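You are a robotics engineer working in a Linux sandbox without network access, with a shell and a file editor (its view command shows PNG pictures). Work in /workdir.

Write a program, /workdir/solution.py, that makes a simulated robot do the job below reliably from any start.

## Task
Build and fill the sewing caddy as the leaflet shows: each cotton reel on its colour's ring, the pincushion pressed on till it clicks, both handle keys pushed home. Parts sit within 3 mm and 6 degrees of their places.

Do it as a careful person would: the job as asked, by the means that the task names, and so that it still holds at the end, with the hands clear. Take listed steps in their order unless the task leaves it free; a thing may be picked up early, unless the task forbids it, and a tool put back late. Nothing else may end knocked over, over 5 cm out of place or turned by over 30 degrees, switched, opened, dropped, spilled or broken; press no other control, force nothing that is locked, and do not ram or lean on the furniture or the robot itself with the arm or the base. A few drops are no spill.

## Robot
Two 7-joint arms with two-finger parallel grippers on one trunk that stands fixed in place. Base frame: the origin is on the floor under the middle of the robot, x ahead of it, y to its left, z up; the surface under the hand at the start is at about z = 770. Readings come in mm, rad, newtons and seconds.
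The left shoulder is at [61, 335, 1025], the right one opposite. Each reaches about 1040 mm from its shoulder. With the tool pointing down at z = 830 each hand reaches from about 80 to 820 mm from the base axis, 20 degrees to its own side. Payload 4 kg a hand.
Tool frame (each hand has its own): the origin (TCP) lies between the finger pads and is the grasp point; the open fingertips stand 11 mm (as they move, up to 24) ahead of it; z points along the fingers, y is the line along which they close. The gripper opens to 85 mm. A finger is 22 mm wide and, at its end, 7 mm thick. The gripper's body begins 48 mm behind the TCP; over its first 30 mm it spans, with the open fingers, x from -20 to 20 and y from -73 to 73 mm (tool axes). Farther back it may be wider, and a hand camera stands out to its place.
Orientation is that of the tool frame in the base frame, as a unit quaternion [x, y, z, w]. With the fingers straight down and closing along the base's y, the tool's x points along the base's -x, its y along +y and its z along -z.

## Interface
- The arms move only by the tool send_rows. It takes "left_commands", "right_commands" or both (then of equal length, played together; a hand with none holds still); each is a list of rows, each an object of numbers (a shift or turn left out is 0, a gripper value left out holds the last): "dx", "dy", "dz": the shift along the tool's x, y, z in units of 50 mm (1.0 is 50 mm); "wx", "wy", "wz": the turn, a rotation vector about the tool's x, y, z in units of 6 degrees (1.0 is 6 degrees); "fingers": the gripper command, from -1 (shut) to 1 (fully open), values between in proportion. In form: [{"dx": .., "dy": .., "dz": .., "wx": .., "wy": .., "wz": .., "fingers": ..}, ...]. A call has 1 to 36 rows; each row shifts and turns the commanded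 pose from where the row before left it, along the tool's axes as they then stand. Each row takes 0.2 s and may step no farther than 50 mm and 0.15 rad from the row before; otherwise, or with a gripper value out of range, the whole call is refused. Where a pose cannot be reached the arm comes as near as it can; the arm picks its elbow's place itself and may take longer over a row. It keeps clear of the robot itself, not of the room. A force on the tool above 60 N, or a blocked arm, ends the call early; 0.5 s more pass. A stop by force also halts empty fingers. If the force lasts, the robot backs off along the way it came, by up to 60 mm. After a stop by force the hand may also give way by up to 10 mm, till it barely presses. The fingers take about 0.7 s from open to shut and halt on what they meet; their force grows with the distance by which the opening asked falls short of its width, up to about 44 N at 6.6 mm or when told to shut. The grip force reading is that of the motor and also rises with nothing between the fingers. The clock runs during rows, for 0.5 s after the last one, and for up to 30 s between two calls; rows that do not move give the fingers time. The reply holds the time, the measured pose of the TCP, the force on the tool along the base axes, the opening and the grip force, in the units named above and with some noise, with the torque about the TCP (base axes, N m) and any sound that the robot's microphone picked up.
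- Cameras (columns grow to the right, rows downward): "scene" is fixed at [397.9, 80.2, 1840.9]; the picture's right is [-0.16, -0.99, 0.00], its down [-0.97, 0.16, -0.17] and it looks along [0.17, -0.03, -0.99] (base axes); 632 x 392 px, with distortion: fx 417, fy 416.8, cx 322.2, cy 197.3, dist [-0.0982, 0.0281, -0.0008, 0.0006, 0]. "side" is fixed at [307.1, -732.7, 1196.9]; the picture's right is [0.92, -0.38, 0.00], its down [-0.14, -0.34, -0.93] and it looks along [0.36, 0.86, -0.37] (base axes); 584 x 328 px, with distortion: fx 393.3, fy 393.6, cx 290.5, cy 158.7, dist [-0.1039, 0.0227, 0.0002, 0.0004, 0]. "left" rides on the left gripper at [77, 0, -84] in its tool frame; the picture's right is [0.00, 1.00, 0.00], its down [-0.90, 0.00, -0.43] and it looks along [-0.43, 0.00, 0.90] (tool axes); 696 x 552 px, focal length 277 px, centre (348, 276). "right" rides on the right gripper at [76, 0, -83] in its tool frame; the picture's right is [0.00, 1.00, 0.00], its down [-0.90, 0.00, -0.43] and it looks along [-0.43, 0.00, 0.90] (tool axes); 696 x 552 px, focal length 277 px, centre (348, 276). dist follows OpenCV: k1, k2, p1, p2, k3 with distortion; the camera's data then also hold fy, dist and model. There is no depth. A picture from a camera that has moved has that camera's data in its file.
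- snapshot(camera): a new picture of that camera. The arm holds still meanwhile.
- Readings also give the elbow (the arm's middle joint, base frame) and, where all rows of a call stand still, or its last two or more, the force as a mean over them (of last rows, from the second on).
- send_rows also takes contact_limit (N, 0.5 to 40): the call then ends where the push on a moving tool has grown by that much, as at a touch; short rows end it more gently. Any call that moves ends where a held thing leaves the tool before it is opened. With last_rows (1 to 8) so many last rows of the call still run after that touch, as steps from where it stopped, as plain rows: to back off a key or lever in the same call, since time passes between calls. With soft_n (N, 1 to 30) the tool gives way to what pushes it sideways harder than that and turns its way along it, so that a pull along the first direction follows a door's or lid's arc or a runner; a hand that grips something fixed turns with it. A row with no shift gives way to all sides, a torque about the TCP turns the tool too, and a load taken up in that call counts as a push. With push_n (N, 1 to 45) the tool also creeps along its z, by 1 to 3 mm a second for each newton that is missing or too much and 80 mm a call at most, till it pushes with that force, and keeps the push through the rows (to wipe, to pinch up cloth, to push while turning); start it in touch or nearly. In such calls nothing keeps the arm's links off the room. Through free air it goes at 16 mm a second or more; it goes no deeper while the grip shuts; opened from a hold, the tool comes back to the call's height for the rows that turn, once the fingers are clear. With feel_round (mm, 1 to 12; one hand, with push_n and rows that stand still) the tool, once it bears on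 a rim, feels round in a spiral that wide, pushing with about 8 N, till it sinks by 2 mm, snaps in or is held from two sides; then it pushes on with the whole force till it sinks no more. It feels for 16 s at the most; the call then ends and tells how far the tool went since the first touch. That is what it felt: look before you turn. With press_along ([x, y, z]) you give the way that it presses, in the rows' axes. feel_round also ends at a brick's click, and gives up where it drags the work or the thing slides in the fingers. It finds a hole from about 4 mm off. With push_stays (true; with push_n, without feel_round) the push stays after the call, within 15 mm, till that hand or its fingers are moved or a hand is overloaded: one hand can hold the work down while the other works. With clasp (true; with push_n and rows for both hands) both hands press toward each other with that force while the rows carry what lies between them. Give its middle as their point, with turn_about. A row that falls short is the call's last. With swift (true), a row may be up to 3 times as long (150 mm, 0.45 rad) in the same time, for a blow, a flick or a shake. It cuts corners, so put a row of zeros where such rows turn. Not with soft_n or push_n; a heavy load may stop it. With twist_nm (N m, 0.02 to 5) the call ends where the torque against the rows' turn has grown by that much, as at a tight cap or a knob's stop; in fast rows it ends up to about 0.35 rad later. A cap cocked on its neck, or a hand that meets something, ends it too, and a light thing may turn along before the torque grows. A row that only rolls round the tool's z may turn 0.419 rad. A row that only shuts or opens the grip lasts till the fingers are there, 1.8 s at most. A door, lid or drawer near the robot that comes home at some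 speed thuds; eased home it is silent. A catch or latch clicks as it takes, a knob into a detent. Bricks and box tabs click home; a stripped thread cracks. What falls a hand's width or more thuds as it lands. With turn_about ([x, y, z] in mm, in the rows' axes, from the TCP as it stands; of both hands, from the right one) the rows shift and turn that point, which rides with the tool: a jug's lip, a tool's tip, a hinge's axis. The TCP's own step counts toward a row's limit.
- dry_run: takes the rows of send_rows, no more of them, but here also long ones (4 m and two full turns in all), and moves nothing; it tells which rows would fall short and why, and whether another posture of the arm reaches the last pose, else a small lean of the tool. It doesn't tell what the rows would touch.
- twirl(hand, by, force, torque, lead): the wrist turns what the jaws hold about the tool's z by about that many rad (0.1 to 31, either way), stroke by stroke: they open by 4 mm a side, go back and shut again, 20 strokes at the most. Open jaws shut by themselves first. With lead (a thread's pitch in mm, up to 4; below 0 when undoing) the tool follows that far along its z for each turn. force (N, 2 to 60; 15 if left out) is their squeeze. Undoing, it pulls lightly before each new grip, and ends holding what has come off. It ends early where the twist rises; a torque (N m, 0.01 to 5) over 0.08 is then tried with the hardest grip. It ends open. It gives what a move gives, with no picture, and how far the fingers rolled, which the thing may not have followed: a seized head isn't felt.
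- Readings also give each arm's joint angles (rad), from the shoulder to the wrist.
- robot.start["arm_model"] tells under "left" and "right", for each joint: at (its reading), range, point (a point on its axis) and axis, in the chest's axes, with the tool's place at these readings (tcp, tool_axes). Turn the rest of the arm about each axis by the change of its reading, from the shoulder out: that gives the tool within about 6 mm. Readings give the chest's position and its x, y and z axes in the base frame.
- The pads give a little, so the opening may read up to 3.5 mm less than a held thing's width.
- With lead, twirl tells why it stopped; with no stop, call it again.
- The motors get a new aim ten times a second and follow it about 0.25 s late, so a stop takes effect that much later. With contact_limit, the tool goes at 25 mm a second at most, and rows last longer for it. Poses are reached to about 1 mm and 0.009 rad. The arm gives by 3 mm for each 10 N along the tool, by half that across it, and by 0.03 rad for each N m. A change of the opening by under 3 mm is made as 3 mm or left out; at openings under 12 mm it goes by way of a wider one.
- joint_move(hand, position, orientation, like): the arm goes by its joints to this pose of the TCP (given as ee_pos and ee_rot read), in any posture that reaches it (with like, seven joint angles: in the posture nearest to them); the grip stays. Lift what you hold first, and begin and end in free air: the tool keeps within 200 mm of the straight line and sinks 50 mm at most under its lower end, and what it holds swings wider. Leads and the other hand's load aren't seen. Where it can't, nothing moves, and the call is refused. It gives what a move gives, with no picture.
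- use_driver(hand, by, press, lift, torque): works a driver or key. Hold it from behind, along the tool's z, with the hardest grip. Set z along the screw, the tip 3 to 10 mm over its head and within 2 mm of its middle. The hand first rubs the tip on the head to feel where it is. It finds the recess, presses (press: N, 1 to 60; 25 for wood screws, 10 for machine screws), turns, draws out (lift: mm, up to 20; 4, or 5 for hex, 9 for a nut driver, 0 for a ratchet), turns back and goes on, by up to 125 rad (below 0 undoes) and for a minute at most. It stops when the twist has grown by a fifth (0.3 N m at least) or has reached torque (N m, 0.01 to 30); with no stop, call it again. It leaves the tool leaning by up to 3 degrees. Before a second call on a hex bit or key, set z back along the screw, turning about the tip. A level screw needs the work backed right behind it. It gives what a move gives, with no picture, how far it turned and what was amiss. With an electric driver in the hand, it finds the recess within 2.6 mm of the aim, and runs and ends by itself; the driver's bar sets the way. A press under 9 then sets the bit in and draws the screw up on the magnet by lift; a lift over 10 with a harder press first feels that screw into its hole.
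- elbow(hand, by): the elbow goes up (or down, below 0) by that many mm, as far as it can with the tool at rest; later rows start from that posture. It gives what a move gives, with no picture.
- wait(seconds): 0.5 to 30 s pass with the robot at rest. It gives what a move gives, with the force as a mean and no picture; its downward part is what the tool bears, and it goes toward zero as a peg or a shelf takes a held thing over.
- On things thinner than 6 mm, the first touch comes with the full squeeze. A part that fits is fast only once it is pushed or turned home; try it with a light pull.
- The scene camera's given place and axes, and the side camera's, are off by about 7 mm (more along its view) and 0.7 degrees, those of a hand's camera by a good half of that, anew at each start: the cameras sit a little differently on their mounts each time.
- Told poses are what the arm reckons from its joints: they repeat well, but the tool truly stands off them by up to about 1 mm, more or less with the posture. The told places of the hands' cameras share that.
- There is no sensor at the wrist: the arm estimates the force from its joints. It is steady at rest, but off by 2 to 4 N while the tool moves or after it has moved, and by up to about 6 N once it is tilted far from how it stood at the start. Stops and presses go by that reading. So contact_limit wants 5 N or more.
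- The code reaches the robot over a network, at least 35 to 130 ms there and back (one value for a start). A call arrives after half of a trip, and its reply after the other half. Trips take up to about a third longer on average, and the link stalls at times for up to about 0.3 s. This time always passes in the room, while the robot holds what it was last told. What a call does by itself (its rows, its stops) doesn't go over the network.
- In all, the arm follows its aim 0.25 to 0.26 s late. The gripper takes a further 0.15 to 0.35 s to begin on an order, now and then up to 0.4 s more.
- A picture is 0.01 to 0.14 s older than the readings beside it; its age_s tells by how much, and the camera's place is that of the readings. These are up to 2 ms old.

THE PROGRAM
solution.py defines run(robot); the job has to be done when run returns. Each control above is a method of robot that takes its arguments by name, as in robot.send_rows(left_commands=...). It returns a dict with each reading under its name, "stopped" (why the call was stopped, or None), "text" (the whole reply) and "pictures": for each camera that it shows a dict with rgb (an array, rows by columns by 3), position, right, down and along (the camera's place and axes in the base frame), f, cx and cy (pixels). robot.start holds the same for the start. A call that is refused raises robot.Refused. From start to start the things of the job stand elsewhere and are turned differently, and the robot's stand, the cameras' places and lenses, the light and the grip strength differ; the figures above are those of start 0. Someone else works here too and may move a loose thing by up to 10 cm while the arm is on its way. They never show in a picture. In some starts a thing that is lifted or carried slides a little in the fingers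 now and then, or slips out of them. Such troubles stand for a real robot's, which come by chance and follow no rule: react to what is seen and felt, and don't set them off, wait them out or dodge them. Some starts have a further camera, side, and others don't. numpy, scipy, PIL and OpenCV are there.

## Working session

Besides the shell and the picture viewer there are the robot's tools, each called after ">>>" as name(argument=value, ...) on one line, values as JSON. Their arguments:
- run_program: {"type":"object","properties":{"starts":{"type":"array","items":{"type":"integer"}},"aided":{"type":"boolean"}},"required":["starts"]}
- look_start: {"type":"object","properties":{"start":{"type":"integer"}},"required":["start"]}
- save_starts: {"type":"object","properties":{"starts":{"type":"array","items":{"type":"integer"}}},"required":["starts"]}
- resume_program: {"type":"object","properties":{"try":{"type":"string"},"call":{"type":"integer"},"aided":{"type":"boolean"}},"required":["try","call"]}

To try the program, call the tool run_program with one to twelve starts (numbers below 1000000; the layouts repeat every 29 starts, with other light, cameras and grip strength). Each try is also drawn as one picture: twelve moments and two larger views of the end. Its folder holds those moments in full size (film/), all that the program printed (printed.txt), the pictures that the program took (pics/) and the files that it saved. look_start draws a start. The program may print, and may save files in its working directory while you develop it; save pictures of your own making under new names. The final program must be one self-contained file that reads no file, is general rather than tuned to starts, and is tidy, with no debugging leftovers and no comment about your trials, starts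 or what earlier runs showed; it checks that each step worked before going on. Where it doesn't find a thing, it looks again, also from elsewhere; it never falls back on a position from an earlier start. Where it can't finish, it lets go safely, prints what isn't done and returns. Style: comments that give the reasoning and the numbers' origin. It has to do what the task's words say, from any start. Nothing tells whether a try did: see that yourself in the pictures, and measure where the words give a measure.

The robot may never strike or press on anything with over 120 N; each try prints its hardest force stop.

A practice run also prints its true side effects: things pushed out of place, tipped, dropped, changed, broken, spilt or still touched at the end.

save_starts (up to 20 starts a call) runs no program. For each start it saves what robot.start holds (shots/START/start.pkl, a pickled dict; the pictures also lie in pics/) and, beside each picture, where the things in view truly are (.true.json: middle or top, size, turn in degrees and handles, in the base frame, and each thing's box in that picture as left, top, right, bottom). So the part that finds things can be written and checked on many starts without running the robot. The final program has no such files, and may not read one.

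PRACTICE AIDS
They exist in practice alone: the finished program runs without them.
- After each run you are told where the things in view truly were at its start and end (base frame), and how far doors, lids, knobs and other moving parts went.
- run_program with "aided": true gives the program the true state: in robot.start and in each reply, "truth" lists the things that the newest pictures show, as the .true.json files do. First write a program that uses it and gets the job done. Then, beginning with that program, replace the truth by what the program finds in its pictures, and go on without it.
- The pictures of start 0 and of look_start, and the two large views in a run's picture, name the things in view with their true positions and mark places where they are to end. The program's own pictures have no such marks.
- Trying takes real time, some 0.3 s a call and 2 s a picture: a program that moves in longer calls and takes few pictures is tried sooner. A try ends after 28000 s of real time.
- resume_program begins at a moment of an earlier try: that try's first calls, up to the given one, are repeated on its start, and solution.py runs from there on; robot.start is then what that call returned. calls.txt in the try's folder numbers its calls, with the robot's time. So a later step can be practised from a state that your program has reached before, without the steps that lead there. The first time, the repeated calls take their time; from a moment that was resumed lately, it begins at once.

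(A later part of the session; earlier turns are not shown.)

```bash
cd /workdir; cat src/h_job.py
```

```text
# ---------------------------------------------------------------- putting it together

class Job(Bench):

    def approach(self, part, plan):
        """Brings the open hand over the part, looking twice; returns False if things have moved."""
        arm, opening = plan.arm, plan.grasp.width + plan.grasp.play
        grip = part.pose @ plan.grasp.pose
        looks = [arm.facing(part.middle(), heading_of(grip), tilt_of(grip) + more, away)
                 for more in (0, 15) for away in (200, 240, 280, 330)]
        look = next((pose for pose in looks if self.free(arm, pose)), None)
        if look is not None:
            self.travel(arm, look, opening)
            if not self.review([View(arm)], part):
                return False
        self.travel(arm, self.clear_of(part, part.pose @ plan.grasp.pose, opening), opening)
        return self.review([View(arm)], part)

    def clear_of(self, part, pose, opening):
        """The hand's pose, raised till the fingertips are 12 mm over the part."""
        tips = carry(pose, [(x, 0, fingertip(opening)) for x in (-11, 11)])
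        return shifted(pose, (part.skin()[:, 2].max() - tips[:, 2].min() + 12) * UP)

    def fetch(self, part):
        """Picks the part up with a grasp that also serves at its seat, or at a spot on the way.

        If it has fallen among other parts, one of those may have to be set aside first.
        """
        plan = self.plan(part, part.pose, part.rest, self.seating(part)) or self.plan_relay(part)
        if plan is None:
            other = self.blocker(part)
            log("blocker", other and other.name)  #dev
            if other is None:
                part.lose()
            elif other.rest.steady:
                plan = self.plan(other, other.pose, other.rest, self.clearing(other, other.rest))
            if plan is None:
                raise Stuck(f"no hand can take the {part.name} as it lies")
            part = other
        part.put(plan.pick, part.parent)
        log("plan", part.name, plan.arm.side, "tilt", round(tilt_of(part.pose @ plan.grasp.pose)), "w", plan.grasp.width, "cost", round(plan.cost, 1), "head", round(heading_of(part.pose @ plan.grasp.pose)), "" if plan.target.seated else "RELAY")  #dev
        if self.approach(part, plan):
            part.origin, part.target, part.attempts = (part.pose, part.rest), plan.target, 0
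            self.take(plan.arm, part, plan.grasp)

    def take(self, arm, part, grasp):
        """Lowers the open hand over the part, grips it and lifts it clear."""
        grip = part.pose @ grasp.pose
        thin = grasp.low < 2 and part.rest is not part.kind.rests[0]
        if arm.move(shifted(grip, 4 * UP), contact_limit=10) or arm.settle(shifted(grip, 2 * thin * UP), 0.8):
            if distance(arm.pose, grip) > 4:
                arm.balked.append(grip)
                raise Trouble(f"the fingers met something on their way to the {part.name}")
            arm.move(shifted(arm.pose, 0.5 * UP))
        elif thin:
            # The fingertips feel for the top under a thin part, and back off by what closing adds.
            ahead = fingertip(grasp.width) - fingertip(arm.width)
            arm.move(shifted(grip, -(ahead + 7) * UP), step=1, contact_limit=6)
            arm.move(shifted(arm.pose, (ahead + 0.5) * UP))
        arm.grip(0)
        width = arm.width
        log("GRIP", part.name, width, (arm.pose - grip)[:3, 3])  #dev
        if not -4 < width - grasp.width < 2.5:
            arm.grip(grasp.width + grasp.play)
            arm.move(self.clear_of(part, arm.pose, arm.width), step=8)
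            part.phantoms.append(part.middle())
            part.lose()
            raise Trouble(f"the fingers closed to {width:.1f} mm on the {part.name}")
        # The pads centre the part and square it to themselves; only their own plane is left open.
        offset = (inverse(arm.pose) @ grip)[:3, 3] * [1, 0, 1]
        part.local, part.parent = shifted(inverse(grasp.pose), offset), arm
        arm.load, arm.hold = part, width
        part.clicked = arm.clicked = arm.other.clicked = False
        picked(arm)  #dev
        obstacles = self.obstacles()
        lift = next((z for z in range(25, 75, 5) if obstacles.gap(part.skin() + z * UP) > 12), 75)
        arm.move(shifted(arm.pose, lift * UP), step=6)

    def deliver(self, part):
        """Offers the held part to its seat; if this grasp won't do for that, sets it down."""
        arm = part.parent
        grasp = Grasp(inverse(part.local), arm.hold)
        planned = [part.target] if not part.target.seated else [self.seating(part)] if part.attempts < 4 else []
        others = (self.clearing(part, rest) for rest in sorted(part.kind.rests, key=lambda rest: not rest.steady))
        for target in itertools.chain(planned, others):
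            # The planned margin has to absorb how the part really lies in the fingers.
            target.margin = -0.3
            landing = self.landing(arm, part, grasp, target)
            if landing:
                break
        else:
            raise Stuck(f"there is no place to put the {part.name}")
        seat = inverse(self.base.pose) @ landing.goal
        self.travel(arm, landing.hover @ grasp.pose)
        self.line_up(arm, part, target.seated)
        goal = self.base.pose @ seat if target.seated else landing.goal
        before, now = landing.goal @ grasp.pose, goal @ inverse(part.local)
        if distance(before, now) > 8 or angle_between(before, now) > 4:
            return
        part.attempts += 1
        if not target.seated:
            self.set_down(arm, part, goal, target.rest, landing.short)
        elif part.shape is KEY:
            self.slide(arm, part, goal, landing.short)
        else:
            self.lower(arm, part, goal, landing.short)

    def let_go(self, arm, part, pose, parent, rest):
        arm.load = None
        part.put(pose, parent)
        part.rest = rest
        arm.grip(arm.width + 7)
        arm.move(self.clear_of(part, arm.pose, arm.width), step=8)

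    def set_down(self, arm, part, goal, rest, short):
        down = goal @ inverse(part.local)
        arm.move(shifted(down, (short + 8) * UP), contact_limit=8)
        arm.move(shifted(down, (short or -4) * UP), step=1.5, contact_limit=5)
        self.let_go(arm, part, shifted(goal, (part.pose - goal)[:3, 3] * [1, 1, 0]), None, rest)

    def lower(self, arm, part, goal, short):
        """Lowers the held part into its hole or onto its post, and pushes it home."""
        travel = part.kind.travel

        def over(height):
            return part.short_of(goal, height) @ inverse(part.local)

        def height():
            return (part.pose - goal)[2, 3]

        def give_up(what):
            arm.move(shifted(arm.pose, max(travel + HOVER - height(), HOVER) * UP), step=6)
            raise Trouble(f"the {part.name} {what}")

        # Slowly through the mouth, so that a miss ends gently.
        mouth = over(travel - 3)
        (arm.move(over(travel + 7), contact_limit=8) or arm.settle(over(travel + 3))
         or arm.follow(between(arm.pose, mouth, 1.2, 3) + between(mouth, over(short - 1), 4, 3), contact_limit=6))
        log("DOWN", part.name, part.attempts, (part.pose - goal)[:3, 3], "short", short)  #dev
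        if height() > travel + 2.5:
            give_up("met something over its seat")
        if height() > short + 3:
            # A firmer push takes it off a chamfer.  After a miss, the hand also feels round.
            arm.press(-UP, 12, rows=3)
            if height() > travel - 3 and part.attempts > 1:
                arm.press(-UP, 10, feel_round=3)
            log("CAUGHT", (part.pose - goal)[:3, 3])  #dev
            if height() > travel - 3:
                give_up("missed its seat")
            arm.move(shifted(arm.pose, (short - 1 - height()) * UP), step=4, contact_limit=12)
        # The cushion's catch takes 15 to 25 N; the other parts only have to reach the bottom.
        for force in () if short else (20, 27) if part.shape is CUSHION else (9,):
            if not arm.clicked:
                arm.press(-UP, force)
                log("PRESSED", part.name, force, height(), arm.force)  #dev
        if height() < -6 and part.shape is not CUSHION and part.attempts < 3:
            give_up("has slid in the fingers")
        self.let_go(arm, part, self.base.pose @ part.seat, self.base, part.kind.rests[0])

    def slide(self, arm, key, goal, short):
        """Sets the held key on the bar and slides it into the tenon as far as the fingers can go."""
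        travel = key.kind.travel

        def before(back, height):
            return goal @ frame(-back, 0, height) @ inverse(key.local)

        # The hole's floor is flush with the bar, so a touch on the bar gives the height.
        (arm.move(before(travel + 3, 7), contact_limit=8) or arm.settle(before(travel + 3, 3))
         or arm.move(before(travel + 3, -3), step=0.8, contact_limit=6))
        level = (key.pose - goal)[2, 3] + 0.2
        arm.settle(before(travel + 1, level))
        arm.move(before(short, level), step=1.5, contact_limit=7)
        back = -(inverse(goal) @ key.pose)[0, 3]
        log("SLID", key.attempts, "level", level, (inverse(goal) @ key.pose)[:3, 3], "short", short, arm.force)  #dev
        # The first 4 mm of the shank taper; past them it is in the hole.
        if back > travel - 5:
            arm.move(before(travel + 5, level))
            arm.move(before(travel + 5, HOVER))
            raise Trouble("the key missed its hole")
        self.let_go(arm, key, key.short_of(goal, back), self.base, key.kind.rests[0])

    def handle(self, part, offered, turns):
        """The easiest of the grasps on a seated part for either hand, as (arm, tool pose)."""
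        best, seat = None, self.base.pose @ part.seat
        for grasp, arm in itertools.product(offered, self.arms):
            tools = seat @ np.array(turns) @ grasp.pose
            found = self.stance(arm, tools, frame(z=30) @ tools, grasp.width, self.obstacles(part), 0.5)
            cost = found and found[0] + awkwardness(tools[0]) + distance(arm.pose, tools[0]) / 200
            if found and (best is None or cost < best[0]):
                best = cost, arm, tools[found[1]]
        if best is None:
            raise Trouble(f"no hand can get at the {part.name} to push it home")
        return best[1:]

    def push(self, part, proud):
        """Presses on the top of a part that isn't quite down, or hasn't clicked."""
        # A post stands out of a reel or the ribbon spool: the fingertips go on either side of it.
        opening = 14 if part.shape in (REEL, RIBBON) else 0
        top = part.shape.skin[:, 2].max()
        arm, pose = self.handle(part, grasps([0, 90], opening, top + max(proud, 0), 0, tilts=range(-15, 31, 5)), part.rest.alike)
        self.travel(arm, shifted(pose, 15 * UP), opening)
        arm.move(shifted(pose, -(proud + 3) * UP), step=2, contact_limit=7)
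        for force in (22, 30, 38) if part.shape is CUSHION else (14,):
            if not arm.clicked:
                arm.press(-UP, force, rows=6)
                log("PUSHED", part.name, force, (arm.pose - pose)[2, 3] + proud, arm.force)  #dev
        arm.move(shifted(pose, 20 * UP))

    def pinch(self, key, proud):
        """Squeezes the key's head and the tenon together; a push from one side would shift the caddy."""
        # Head and tenon together are 28 mm thick; the shank, 6 mm high, passes under the fingertips.
        span = 28 + proud + 9
        arm, pose = self.handle(key, grasps([90, -90], span, 7.8, 4, (6 - proud / 2, 0), tilts=range(-40, 81, 5)), [frame()])
        out = key.pose[:3, 0]
        self.travel(arm, shifted(pose, 26 * UP), span)
        if arm.move(shifted(pose, 4 * UP), contact_limit=8) or arm.settle(pose, 0.8):
            if distance(arm.pose, pose) > 3:
                arm.balked.append(pose)
                raise Trouble("the fingers met something on their way to the key's head")
        # As the fingers close, the hand moves out so that the outer one stays just off the tenon.
        for width in np.linspace(span, 32, math.ceil((span - 32) / 5) + 1)[1:]:
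            shift = (span - width) / 2 - 2.5
            arm.follow([shifted(pose, shift * out) @ frame(z=fingertip(span) - fingertip(width))] * 3, width)
        arm.grip(0)
        width = arm.width
        log("PINCH", width, arm.force)  #dev
        arm.grip(max(width, 28) + 8)
        arm.move(shifted(arm.pose, 28 * UP))
        key.local = key.seat
        if not 25 < width < 29.5:
            raise Trouble(f"key and tenon together measure {width:.1f} mm")

    def confirm(self, part):
        """Checks that a part is home, and sees to it if it isn't quite."""
        def home():
            part.clicked |= any(arm.clicked for arm in self.arms)
            return proud < 2 and (part.shape is not CUSHION or part.clicked)

        proud = self.proudness(part)
        if not home() or part.shape is KEY:
            (self.pinch if part.shape is KEY else self.push)(part, max(proud, 0))
            # Pressed home, it may seem a millimetre farther off before it counts as stuck.
            proud = self.proudness(part) - 1
        if not home():
            if part.shape is not KEY:
                part.put(part.pose, None)
            raise Trouble(f"the {part.name} won't go home")
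        part.local, part.done = part.seat, True

    def recoil(self):
        """After trouble, lifts any hand that is down among the things."""
        for arm in self.arms:
            if self.obstacles().gap(carry(arm.pose, self.hand_skin(arm.width))) < 10:
                arm.move(shifted(arm.pose, 30 * UP), contact_limit=15)

    def complete(self, part):
        """Works on a part, each turn doing what the state of things asks for, till it is home or stuck."""
        troubles, troubled = 0, False
        for arm in self.arms:
            arm.balked.clear()
        for thing in self.things:
            thing.doubted = False
        for _ in range(60):
            held = self.arms[0].load or self.arms[1].load
            lost = next((other for other in self.parts if not other.known), None)
            try:
                if troubled:
                    troubled = False
                    self.recoil()
                if held:
                    self.deliver(held)
                elif lost:
                    self.seek(lost)
                elif part.parent is self.base:
                    self.confirm(part)
                else:
                    self.fetch(part)
            except (Trouble, self.robot.Refused) as trouble:
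                print("Trouble:", trouble)
                log_trouble(self, trouble)  #dev
                troubles, troubled = troubles + 1, True
                if troubles >= 10 or isinstance(trouble, Stuck):
                    break
            if part.done:
                return
        self.unload()
        self.recoil()

    def inspect(self):
        """Looks the whole caddy over; a part that the pictures don't show in its seat isn't done."""
        views = list(filter(None, [self.glance(arm, carry(self.base.pose, 40 * UP), 0, 20, 330) for arm in self.arms]))
        self.measure(self.base, views)
        for part in self.parts:
            found = choose(views, [part], [part.pose], self.things, *FITTED)
            part.local, part.done = part.seat, found.score > 0.25 or found.count < 25
            log("FINAL", part.name, found) if found.score < 0.4 and found.count > 10 else 0  #dev

    def build(self):
        self.survey()
        for step in self.steps:
            # The far seats first, so that no finished part is in the way to them.
            # One that is stuck gets further turns when the others have made room.
            for part in sorted(step, key=lambda part: -(self.base.pose @ part.seat)[0, 3]) * 3:
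                if not part.done:
                    log("=====", part.name)  #dev
                    self.complete(part)
            if not all(part.done for part in step) and give_way(self, step): continue  #dev
            if not all(part.done for part in step):
                raise Trouble(f"the step with the {step[0].name} can't be finished")
        if not all(part.done for part in self.parts): return  #dev
        self.inspect()
        for part in self.parts:
            if not part.done:
                self.complete(part)

    def unload(self):
        """Lets go of anything still held, on whatever is under it."""
        for arm in self.arms:
            try:
                if arm.load:
                    arm.move(shifted(arm.pose, -300 * UP), contact_limit=6)
                    self.let_go(arm, arm.load, arm.load.pose, None, arm.load.rest)
            except Trouble as trouble:
                print("Trouble:", trouble)

    def finish(self):
        self.unload()
        for arm in sorted(self.arms, key=lambda arm: arm.pose[0, 3]) * 2:
            try:
                self.withdraw(arm)
            except Trouble as trouble:
                print("Trouble:", trouble)


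def run(robot):
    job = Job(robot)
    try:
        job.build()
    except (Trouble, robot.Refused) as trouble:
        print("Stopped:", trouble)
    job.finish()
    missing = [part.name for part in job.parts if not part.done]
    print("Not done: " + ", ".join(missing) if missing else "The caddy is built and filled.")
    log_end(job)  #dev
```

```bash
cd /workdir; cat src/g_look.py
```

```text
# ---------------------------------------------------------------- finding the kit

# By how many mm and degrees a fit may move a part that is in its place, lies flat or leans.
# A round part's roll can't be seen, so it is held.
FITTED, FLAT = (1, 1), ((3, 3, 0.4), (0.1, 0.1, 4))
LEANING, LEANING_LYING, LEANING_STANDING = (2, 5), (2, (0.05, 4, 4)), (2, (6, 6, 0.05))


def on_table(stand):
    """The pose of the base or of a rack, set level on the table."""
    (x, y, _), along = stand.pose[:3, 3], stand.pose[:3, 0]
    return frame(x, y, TABLE - stand.shape.skin[:, 2].min(), math.degrees(math.atan2(along[1], along[0])))


class Bench(Room):
    """Keeps track of the kit with the hand cameras."""

    def riders(self, thing):
        return [part for part in self.parts if part.parent is thing and part.known]

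    def glance(self, arm, point, askew, tilt, away):
        """A view of the point with the hand heading askew of its bearing, or None if it can't be had."""
        for more in (0, 12, -12, 25, -25):
            pose = arm.facing(point, arm.bearing(point) + askew, tilt + more, away + 2 * max(more, 0))
            if self.free(arm, pose):
                try:
                    self.travel(arm, pose)
                    return View(arm)
                except Trouble as trouble:
                    log("glance", trouble)  #dev
                    continue
        return None

    def hunt(self, thing, views, arms, yaws=range(0, 360, 3), play=1.0):
        """Finds a thing that stands level anywhere on the table, with further views if need be."""
        group = [thing] + self.riders(thing)
        known = [other for other in self.things if other not in group]
        further = ((arm, np.array([x, y * arm.outward, TABLE]))
                   for x, y in ((660, 330), (560, 60), (760, 150), (520, 460)) for arm in arms)
        before = thing.local
        while True:
            for view in filter(None, views):
                ahead = view.pose[:3, :3] @ [0, -0.45, 1]
                centre = view.eye + ahead * (TABLE - view.eye[2]) / min(ahead[2], -0.6)
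                plane = frame(*centre[:2], before[2, 3])
                fields = [(view, view.edge_field(plane[:3, 3], 1.8, known))]
                poses = search(fields, group, plane, frame(), (240, 360), 3, yaws, 6)
                found = choose([view], group, poses, known + group, (8, 8, play), (0.1, 0.1, 5))
                log("hunt", thing.name, found, show(thing.pose))  #dev
                if found.score > 0.5 and found.count > 0.2 * len(thing.shape.edges) + 40:
                    thing.known = True
                    return
                thing.local = before
            arm, point = next(further, (None, None))
            if arm is None:
                raise Trouble(f"the {thing.name} is nowhere to be seen")
            views = [self.glance(arm, point, 0, 30, 430)]

    def calibrate(self, arm):
        """Works out how the camera really sits on the hand, from views all round the base."""
        for _ in range(3):
            views = [self.glance(arm, self.base.pose[:3, 3], *vantage) for vantage in (
                (55, 12, 320), (25, 42, 330), (0, 5, 370), (-25, 42, 330), (-60, 12, 320))]
            views = [view for view in views if view]
            # From above, a camera that sits farther back looks much like a base that lies lower.
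            mount = Freedom(views, 6, 0.7)
            self.base.local = on_table(self.base)
            freedoms = [mount, Freedom([self.base], (10, 10, 0.5), (0.1, 0.1, 3))]
            fit(views, [self.base], freedoms + [Freedom([view], 0.25, 0.05) for view in views],
                [self.base], (14, 8, 4, 2, 1.25))
            scores = [match([view], [self.base], [self.base]).score for view in views]
            log("calibrate", arm.side, mount.moved * [1, 1, 1, 57.3, 57.3, 57.3], np.round(scores, 2), show(self.base.pose))  #dev
            if len(views) > 2 and min(scores) > 0.6:
                arm.mount = arm.mount @ twist(mount.moved)
                return
            self.hunt(self.base, views[::-1], [arm], play=8)
        raise Trouble(f"the {arm.side} camera's views of the base don't agree")

    def leaflet(self, views):
        """The leaflet as an obstacle: a wide pale sheet that leans back from the far side."""
        xs, ys = np.arange(620, 1000, 5.0), np.arange(-450, 450, 5.0)
        grid = np.stack(np.meshgrid(xs, ys, TABLE, indexing="ij"), -1).reshape(-1, 3)
        pale = np.zeros(len(grid), bool)
        for view in views:
            lab = view.read(view.lab, view.project(grid).reshape(len(xs), -1, 2)).reshape(-1, 3)
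            pale |= (lab[:, 0] > 60) & (np.hypot(lab[:, 1], lab[:, 2]) < 16) & view.shows(grid, solids_of(self.things))
        rows = np.flatnonzero(pale.reshape(len(xs), -1).sum(1) > 30)
        edge = xs[rows[0]] - 10 if len(rows) else xs[-1] - 50
        log("leaflet", edge)  #dev
        return box(0, 80, -450, 450, 0, 330).at(frame(edge, 0, TABLE, pitch=24))

    def tint(self, views, thing, points):
        """The colour at a thing's points: its hue, which shade leaves alone, as a vector; white has little."""
        found = [view.colour(carry(thing.pose, points), solids_of(self.things + [thing])) for view in views]
        light, a, b = np.median([lab for lab in found if lab is not None] or [(100, 0, 0)], 0)
        return np.array([a, b]) / max(math.hypot(a, b), 0.7 * light, 1)

    def sort_reels(self, views):
        """Gives each reel the seat on the ring that is nearest to its thread in colour."""
        reels = [part for part in self.parts if part.shape is REEL]
        seats = [reel.seat for reel in reels]
        for askew in (0, 45, -45):
            views += filter(None, [self.glance(self.arms[1], self.racks[0].pose[:3, 3], askew, 30, 380)])
            rings = np.array([self.tint(views, self.base, carry(seat, RING)) for seat in seats])
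            threads = np.array([self.tint(views, reel, THREAD) for reel in reels])
            unlike = np.linalg.norm(threads[:, None] - rings, axis=2)
            pairs = linear_sum_assignment(unlike)
            log("colours", unlike[pairs], pairs[1])  #dev
            # Neighbouring colours, red and yellow or yellow and green, lie about 0.8 apart.
            if np.sort(unlike[pairs])[-2] < 0.5:
                for i, j in zip(*pairs):
                    reels[i].seat, reels[i].tint = seats[j], threads[i]
                return
        raise Trouble("the reels' colours don't match the rings'")

    def survey(self):
        """Finds the base, the racks and the parts, and calibrates both cameras on the base."""
        # Until all is found, the hands keep above the tallest part: a racked upright, 157 mm.
        self.fixed = box(200, 1500, -1200, 1200, 0, TABLE + 160)
        for arm in self.arms:
            # Heading along the forearm, the camera is on the far side and the wrist can turn both ways.
            x, y, _ = arm.pose[:3, 3] - arm.elbow
            arm.follow(between(arm.pose, tool(math.degrees(math.atan2(y, x)), 0, arm.pose[:3, 3]), 45, 8))
            if arm.twisted():
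                arm.untwist(arm.pose)
            arm.raise_elbow()
        views = []
        for arm in self.arms[::-1]:
            self.travel(arm, tool(0, 30, (arm.shoulder[0] + 380, 230 * arm.outward, TABLE + 310)))
            views.insert(0, View(arm))
        self.hunt(self.base, views, self.arms, play=8)
        for arm in self.arms:
            self.calibrate(arm)
        for view in views:
            view.local = view.tool @ view.arm.mount
        for rack, order in zip(self.racks, (-1, 1)):
            for part in self.parts:
                part.known |= part.parent is rack and part.shape is not UPRIGHT
            self.hunt(rack, views[::order], self.arms[::order])
        # An upright stands either in its socket or loose on the table.
        uprights = [part for part in self.parts if part.shape is UPRIGHT]
        views.append(self.glance(self.arms[0], carry(self.racks[1].pose, [-60, 40, 40]), 0, 40, 380))
        views = [view for view in views if view]
        for part in uprights:
            found = choose(views[::2], [part], [part.pose], self.things + [part], (1, 1, 0.5), (0.3, 0.3, 1))
            log("racked", found)  #dev
            part.known = found.score > 0.45
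        for part in uprights:
            if not part.known:
                part.put(frame(z=TABLE), None)
                self.hunt(part, views[::-1], self.arms, range(0, 180, 10), 0.5)
        self.sort_reels(views)
        self.fixed = box(200, 1500, -1200, 1200, 0, TABLE) + self.leaflet(views)

    def measure(self, thing, views):
        """Fits a thing to the views near where it should be."""
        if not isinstance(thing, Part):
            thing.local = on_table(thing)
            fit(views, [thing] + self.riders(thing), [Freedom([thing], (3, 3, 0.7), (0.1, 0.1, 1.5))], self.things)
            return match(views, [thing], self.things)
        if thing.parent and thing.local[2, 3] < -5:
            play = (0.3, 0.3, 0.1), (0.1, 0.1, 0.3)    # a socket holds its part
        else:
            play = (3, 3, 0.2), (0.1, 0.1, 3)
        return choose(views, [thing], [thing.pose], self.things, *play, thing.pivot())

    def review(self, views, focus):
        """Measures a part and what it stands on, and checks its neighbours.

        Someone may have moved any of them.  Returns whether all are where they were.
        """
        still = True
        for thing in self.things:
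            apart = np.linalg.norm(thing.skin()[:, :2] - focus.middle()[:2], axis=1).min()
            if thing.parent in (self.base, *self.arms) or apart > 130:
                continue
            local, pose = thing.local, thing.pose
            found = self.measure(thing, views)
            log("review", thing.name, found, show(thing.local)) if thing in (focus, focus.parent) or found.score < 0.3 and found.count > 19 else 0  #dev
            missing = found.score < 0.27 and found.count >= (12 if thing is focus else 25)
            if missing or thing not in (focus, focus.parent):
                thing.local = local
            if missing and thing is focus:
                keep_state(self, views, thing)  #dev
                thing.lose()
                raise Trouble(f"the {thing.name} isn't where it was")
            if missing and not thing.doubted:
                keep_state(self, views, thing)  #dev
                if isinstance(thing, Part):
                    self.spot(thing, thing.middle(), 290)
                else:
                    self.hunt(thing, views, self.arms)
                thing.doubted = distance(pose, thing.pose) < 5
                return False
            still &= distance(pose, thing.pose) < 5 and angle_between(pose, thing.pose) < 6
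        keep_state(self, views, focus)  #dev
        return still

    def top_under(self, point):
        """The height of the base, its pocket's floor, the rack or the table under the point."""
        stands = solids_of([self.base, *self.racks])
        heights = TABLE + np.array([36, 26, 24, 20])
        return next((z for z in heights if stands.gap(np.array([[*point[:2], z - 0.5]])) < 0), TABLE)

    def guesses(self, part, views, point, span):
        """Where the views suggest that a lost part is, as (poses, parent, rest, play)."""
        known = [thing for thing in self.things if thing is not part]
        fields = [(view, view.edge_field(point, 1.2, known)) for view in views]
        radius = np.linalg.norm(part.shape.skin - part.shape.middle, axis=1).max()
        # It may have slid back to where it came from, or on into its seat.
        rack, place = part.berth
        yield [rack.pose @ place], rack, part.kind.rests[0], FITTED
        seats = [part.short_of(self.base.pose @ part.seat, short) for short in np.arange(0, part.kind.travel, 5)]
        yield seats, self.base, part.kind.rests[0], FITTED
        if part.origin:
            yield [part.origin[0]], None, part.origin[1], FLAT
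        for rest in part.kind.rests:
            part.rest = rest
            yaws = np.arange(0, rest.period, min(10, math.degrees(4 / radius)))
            for height in TABLE + np.array([0, 24, 36]):
                poses = search(fields, [part], frame(*point[:2], height), rest.pose, (span, span), 2, yaws, 8)
                drops = [self.top_under(carry(pose, part.shape.middle)) - height for pose in poses]
                yield [shifted(pose, z * UP) for pose, z in zip(poses, drops) if abs(z) < 5], None, rest, FLAT
            # A stout round part looks quite different once its axis slopes.
            slopes = (0, -35, 35) if part.shape in (RIBBON, THIMBLE, CUSHION, REEL) and rest.period > ROUND else (0,)
            plane, leaning = frame(*point[:2], TABLE + 30), []
            for (view, edges), slope in itertools.product(fields, slopes):
                sloping = frame(pitch=slope) @ rest.pose
                for pose in search([(view, edges)], [part], plane, sloping, (span, span), 2, yaws, 3):
                    part.put(pose, None)
                    leaning.append(lean(fields, part, pose @ part.pivot(), view.eye))
            play = LEANING_STANDING if rest.period == ROUND else LEANING_LYING if part.shape.flanks else LEANING
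            yield leaning, None, rest, play

    def recognise(self, part, views, point, span, least):
        """Takes the best guess that scores at least so much; returns whether there is one."""
        obstacles, scene = self.obstacles(part), [thing for thing in self.things if thing is not part] + [part]
        before = part.pose, part.parent, part.rest
        best = 3.0, *before    # under 3 standard deviations it may be anything
        for poses, parent, rest, play in self.guesses(part, views, point, span):
            for pose in poses:
                part.rest = rest
                found = choose(views, [part], [pose], scene, *play, part.pivot())
                if found.score > 0.4 and part.shape in (PIN, UPRIGHT, BAR) and rest.period > ROUND:
                    found = choose(views, [part], lengthwise(part), scene, *play, part.pivot())
                # The less a guess assumes, the less evidence it needs.
                worth = found.evidence + 0.7 * (rest is before[2]) - 0.7 * (play not in (FITTED, FLAT))
                worth -= 1.5 * sum(math.dist(part.middle(), phantom) < 6 for phantom in part.phantoms)
                # It has to touch something, and to lean by less than 55 degrees from this rest.
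                resting = parent or abs(obstacles.gap(part.skin())) < 3 and (part.pose @ part.pivot())[2, 2] > 0.57
                log("   spot", part.name, found, "%.1f" % worth, "gap %.1f" % obstacles.gap(part.skin()), part.kind.rests.index(rest), "lean" * (play not in (FITTED, FLAT)), parent and parent.name, show(part.pose @ part.pivot())) if found.score > 0.42 and worth > best[0] - 1 else 0  #dev
                if found.score > least and worth > best[0] and resting and self.same_colour(part, views):
                    best = worth, part.pose, parent, rest
        worth, pose, parent, part.rest = best
        part.put(pose, parent)
        log("SPOT", part.name, "%.1f" % worth, match(views, [part], scene), show(part.pose @ part.pivot()), part.kind.rests.index(part.rest), parent and parent.name)  #dev
        keep_state(self, views, part)  #dev
        return worth > 3

    def same_colour(self, part, views):
        return part.tint is None or math.dist(self.tint(views, part, THREAD), part.tint) < 0.55

    def spot(self, part, point, away, least=0.48):
        """Looks round the point for the part, from three sides; returns whether it is there."""
        point, views = np.append(point[:2], TABLE + 20), []
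        for arm in self.arms[::1 if point[1] > 0 else -1]:
            if len(views) < 2:
                views += filter(None, [self.glance(arm, point, askew, tilt, away) for askew, tilt in ((50, 30), (0, 0), (-50, 30))])
        found = len(views) > 1 and any(self.recognise(part, views, point, span, least) for span in (120, 240))
        part.known |= found
        return found

    def seek(self, part):
        """Looks for a lost part where it was last, then all over the table from higher up."""
        last = part.middle()
        places = [np.array([x, y, last[2]]) for x in (440, 700) for y in (-420, -140, 140, 420)]
        places.sort(key=lambda place: math.dist(place, last))
        # Half in a pocket, or on wood of its own colour, a part shows fewer of its edges.
        if not (self.spot(part, last, 290) or self.spot(part, last, 240, 0.42)
                or any(self.spot(part, place, 370) for place in places)):
            raise Stuck(f"the {part.name} is nowhere to be seen")

    def post_watcher(self, watcher, part, along, tried=()):
        """Brings a hand to where its camera best sees the part, if it can along the given line.

        It keeps 25 degrees from the directions of the views already tried.
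        """
        solids, holder = solids_of(self.things), watcher.other.solids()
        foot, across = part.pose[:3, 3], unit(np.cross(along, UP))
        poses = np.array([watcher.pose] + [watcher.facing(foot, heading, tilt, away) for heading in range(0, 360, 15)
                                           for tilt in (45, 60, -40, -55) for away in (215, 260, 320)])
        obstacles, skin, rated = self.obstacles(), self.hand_skin(watcher.width), []
        for k in np.flatnonzero(watcher.room(poses) > 10):
            pose = poses[k]
            if obstacles.gap(carry(pose, skin[::3])) < 22 or self.apart(watcher, pose, skin, holder) < 45:
                continue
            camera = Camera(watcher, pose, holder + hand_solids(watcher.width).at(pose))
            if any(unit(foot - camera.eye) @ unit(foot - view.eye) > 0.9 for view in tried):
                continue
            points, ways = camera.visible_edges(part, solids)
            # How many pixels each edge moves for a millimetre across, and for one upward.
            rays = points - camera.eye
            slopes = unit(np.cross(rays, ways)) * camera.focal / np.linalg.norm(rays, axis=1, keepdims=True)
            worth = np.log(1 + np.sum((slopes @ across) ** 2)) + 0.3 * np.log(1 + np.sum(slopes[:, 2] ** 2))
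            worth += 1.5 * abs(unit(foot - camera.eye) @ along)
            rated.append((worth + (0.6 if k == 0 else -angle_between(pose, watcher.pose) / 300), k))
        for _, k in sorted(rated, reverse=True)[:6]:
            try:
                if k:
                    self.travel(watcher, poses[k], may_clear=False)
                return
            except Trouble as trouble:
                log("watcher", trouble)  #dev
                if not part.known:
                    raise

    def in_hand(self, arm, part, views):
        """Fits the held part to the holder's and the watcher's views; it may have slid."""
        # Between the pads a part can slide and turn only in their plane.
        pads = arm.pose @ frame(z=fingertip(arm.width) - 8, roll=90)
        fields = [(view, view.edge_field(part.middle(), 0.9, [])) for view in views]
        slid = [pose for some in (fields, fields[1:])
                for pose in search(some, [part], pads, inverse(pads) @ part.pose, (21, 21), 1.5, range(-60, 61, 3), 5)]
        play = (1.5, 1.5, 0.3), (0.25, 0.25, 1.5), inverse(part.pose) @ pads
        held = choose(views, [part], [part.pose], self.things, *play)
        local = part.local
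        choose(views, [part], slid + [part.pose], self.things, *play)
        other = choose(views, [part], lengthwise(part), self.things, *play)
        log("  slid?", held, "%.1f" % held.evidence, other, "%.1f" % other.evidence, show(inverse(pads) @ part.pose @ inverse(local) @ inverse(arm.pose) @ pads)) if other.evidence > held.evidence + 0.3 else 0  #dev
        if other.evidence < held.evidence + 1:
            part.local = local
        return match(views[1:], [part], self.things)

    def register(self, views):
        """Fits the base to the first view, which sets the frame; the other arm's readings may be off from it."""
        found = self.measure(self.base, views[:1])
        if found.score < 0.35 and found.count > 60:
            self.hunt(self.base, views, [views[1].arm])
        freedoms = [Freedom([self.base], (3, 3, 1.5), (0.1, 0.1, 1.5)), Freedom(views[1:], 1.5, 0.3)]
        fit(views, [self.base], freedoms, self.things)

    def line_up(self, arm, part, seated):
        """Measures how the part lies in the fingers; over its seat, also the base in the same pictures."""
        tried = []
        for _ in range(3):
            self.post_watcher(arm.other, part, arm.pose[:3, 1], tried)
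            views = [View(arm), View(arm.other)]
            if seated:
                self.register(views)
            nominal = part.local  #dev
            found = self.in_hand(arm, part, views)
            pads = arm.pose @ frame(z=fingertip(arm.width) - 8, roll=90)  #dev
            log("line_up", part.name, "base", show(self.base.pose), [match([v], [self.base], self.things) for v in views], "held", show(inverse(pads) @ part.pose @ inverse(nominal) @ inverse(arm.pose) @ pads), [match([v], [part], self.things) for v in views])  #dev
            keep_state(self, views, part)  #dev
            if found.score > 0.42 and found.count >= 10:
                return
            tried.append(views[1])

    def proudness(self, part):
        """How far before its seat the pictures show the part; it counts as lost if they don't show it."""
        arm = min(self.arms, key=lambda arm: -distance(arm.pose, part.pose))
        camera = Camera(arm, arm.pose, arm.solids() + arm.other.solids())
        if len(camera.visible_edges(part, solids_of(self.things))[0]) < 15:
            self.post_watcher(arm, part, part.pose[:3, 1])
        views = [View(arm), View(arm.other)]
        fit(views, [self.base], [Freedom([view], 2, 0.3) for view in views], self.things)
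        seat, expected = self.base.pose @ part.seat, part.pose
        play = (2 if part.shape is KEY else 0.5, 0.5, 1 if part.shape is KEY else 2), (0.5, 0.5, 0.5)
        found = choose(views, [part], [expected], self.things, *play)
        local = part.local
        poses = [part.short_of(seat, short) for short in np.arange(0, part.kind.travel + 3, 4)]
        if choose(views, [part], poses, self.things, *play).evidence < found.evidence + 1:
            part.local = local
        found = match(views, [part], self.things)
        x, _, z = (inverse(seat) @ part.pose)[:3, 3]
        log("CHECK", part.name, [match([v], [part], self.things) for v in views], show(inverse(seat) @ part.pose))  #dev
        keep_state(self, views, part)  #dev
        proud = -x if part.shape is KEY else z
        part.put(part.short_of(seat, max(proud, 0)), self.base)
        if found.score < 0.27:
            part.lose()
            raise Trouble(f"the {part.name} isn't in its seat")
        return proud
```

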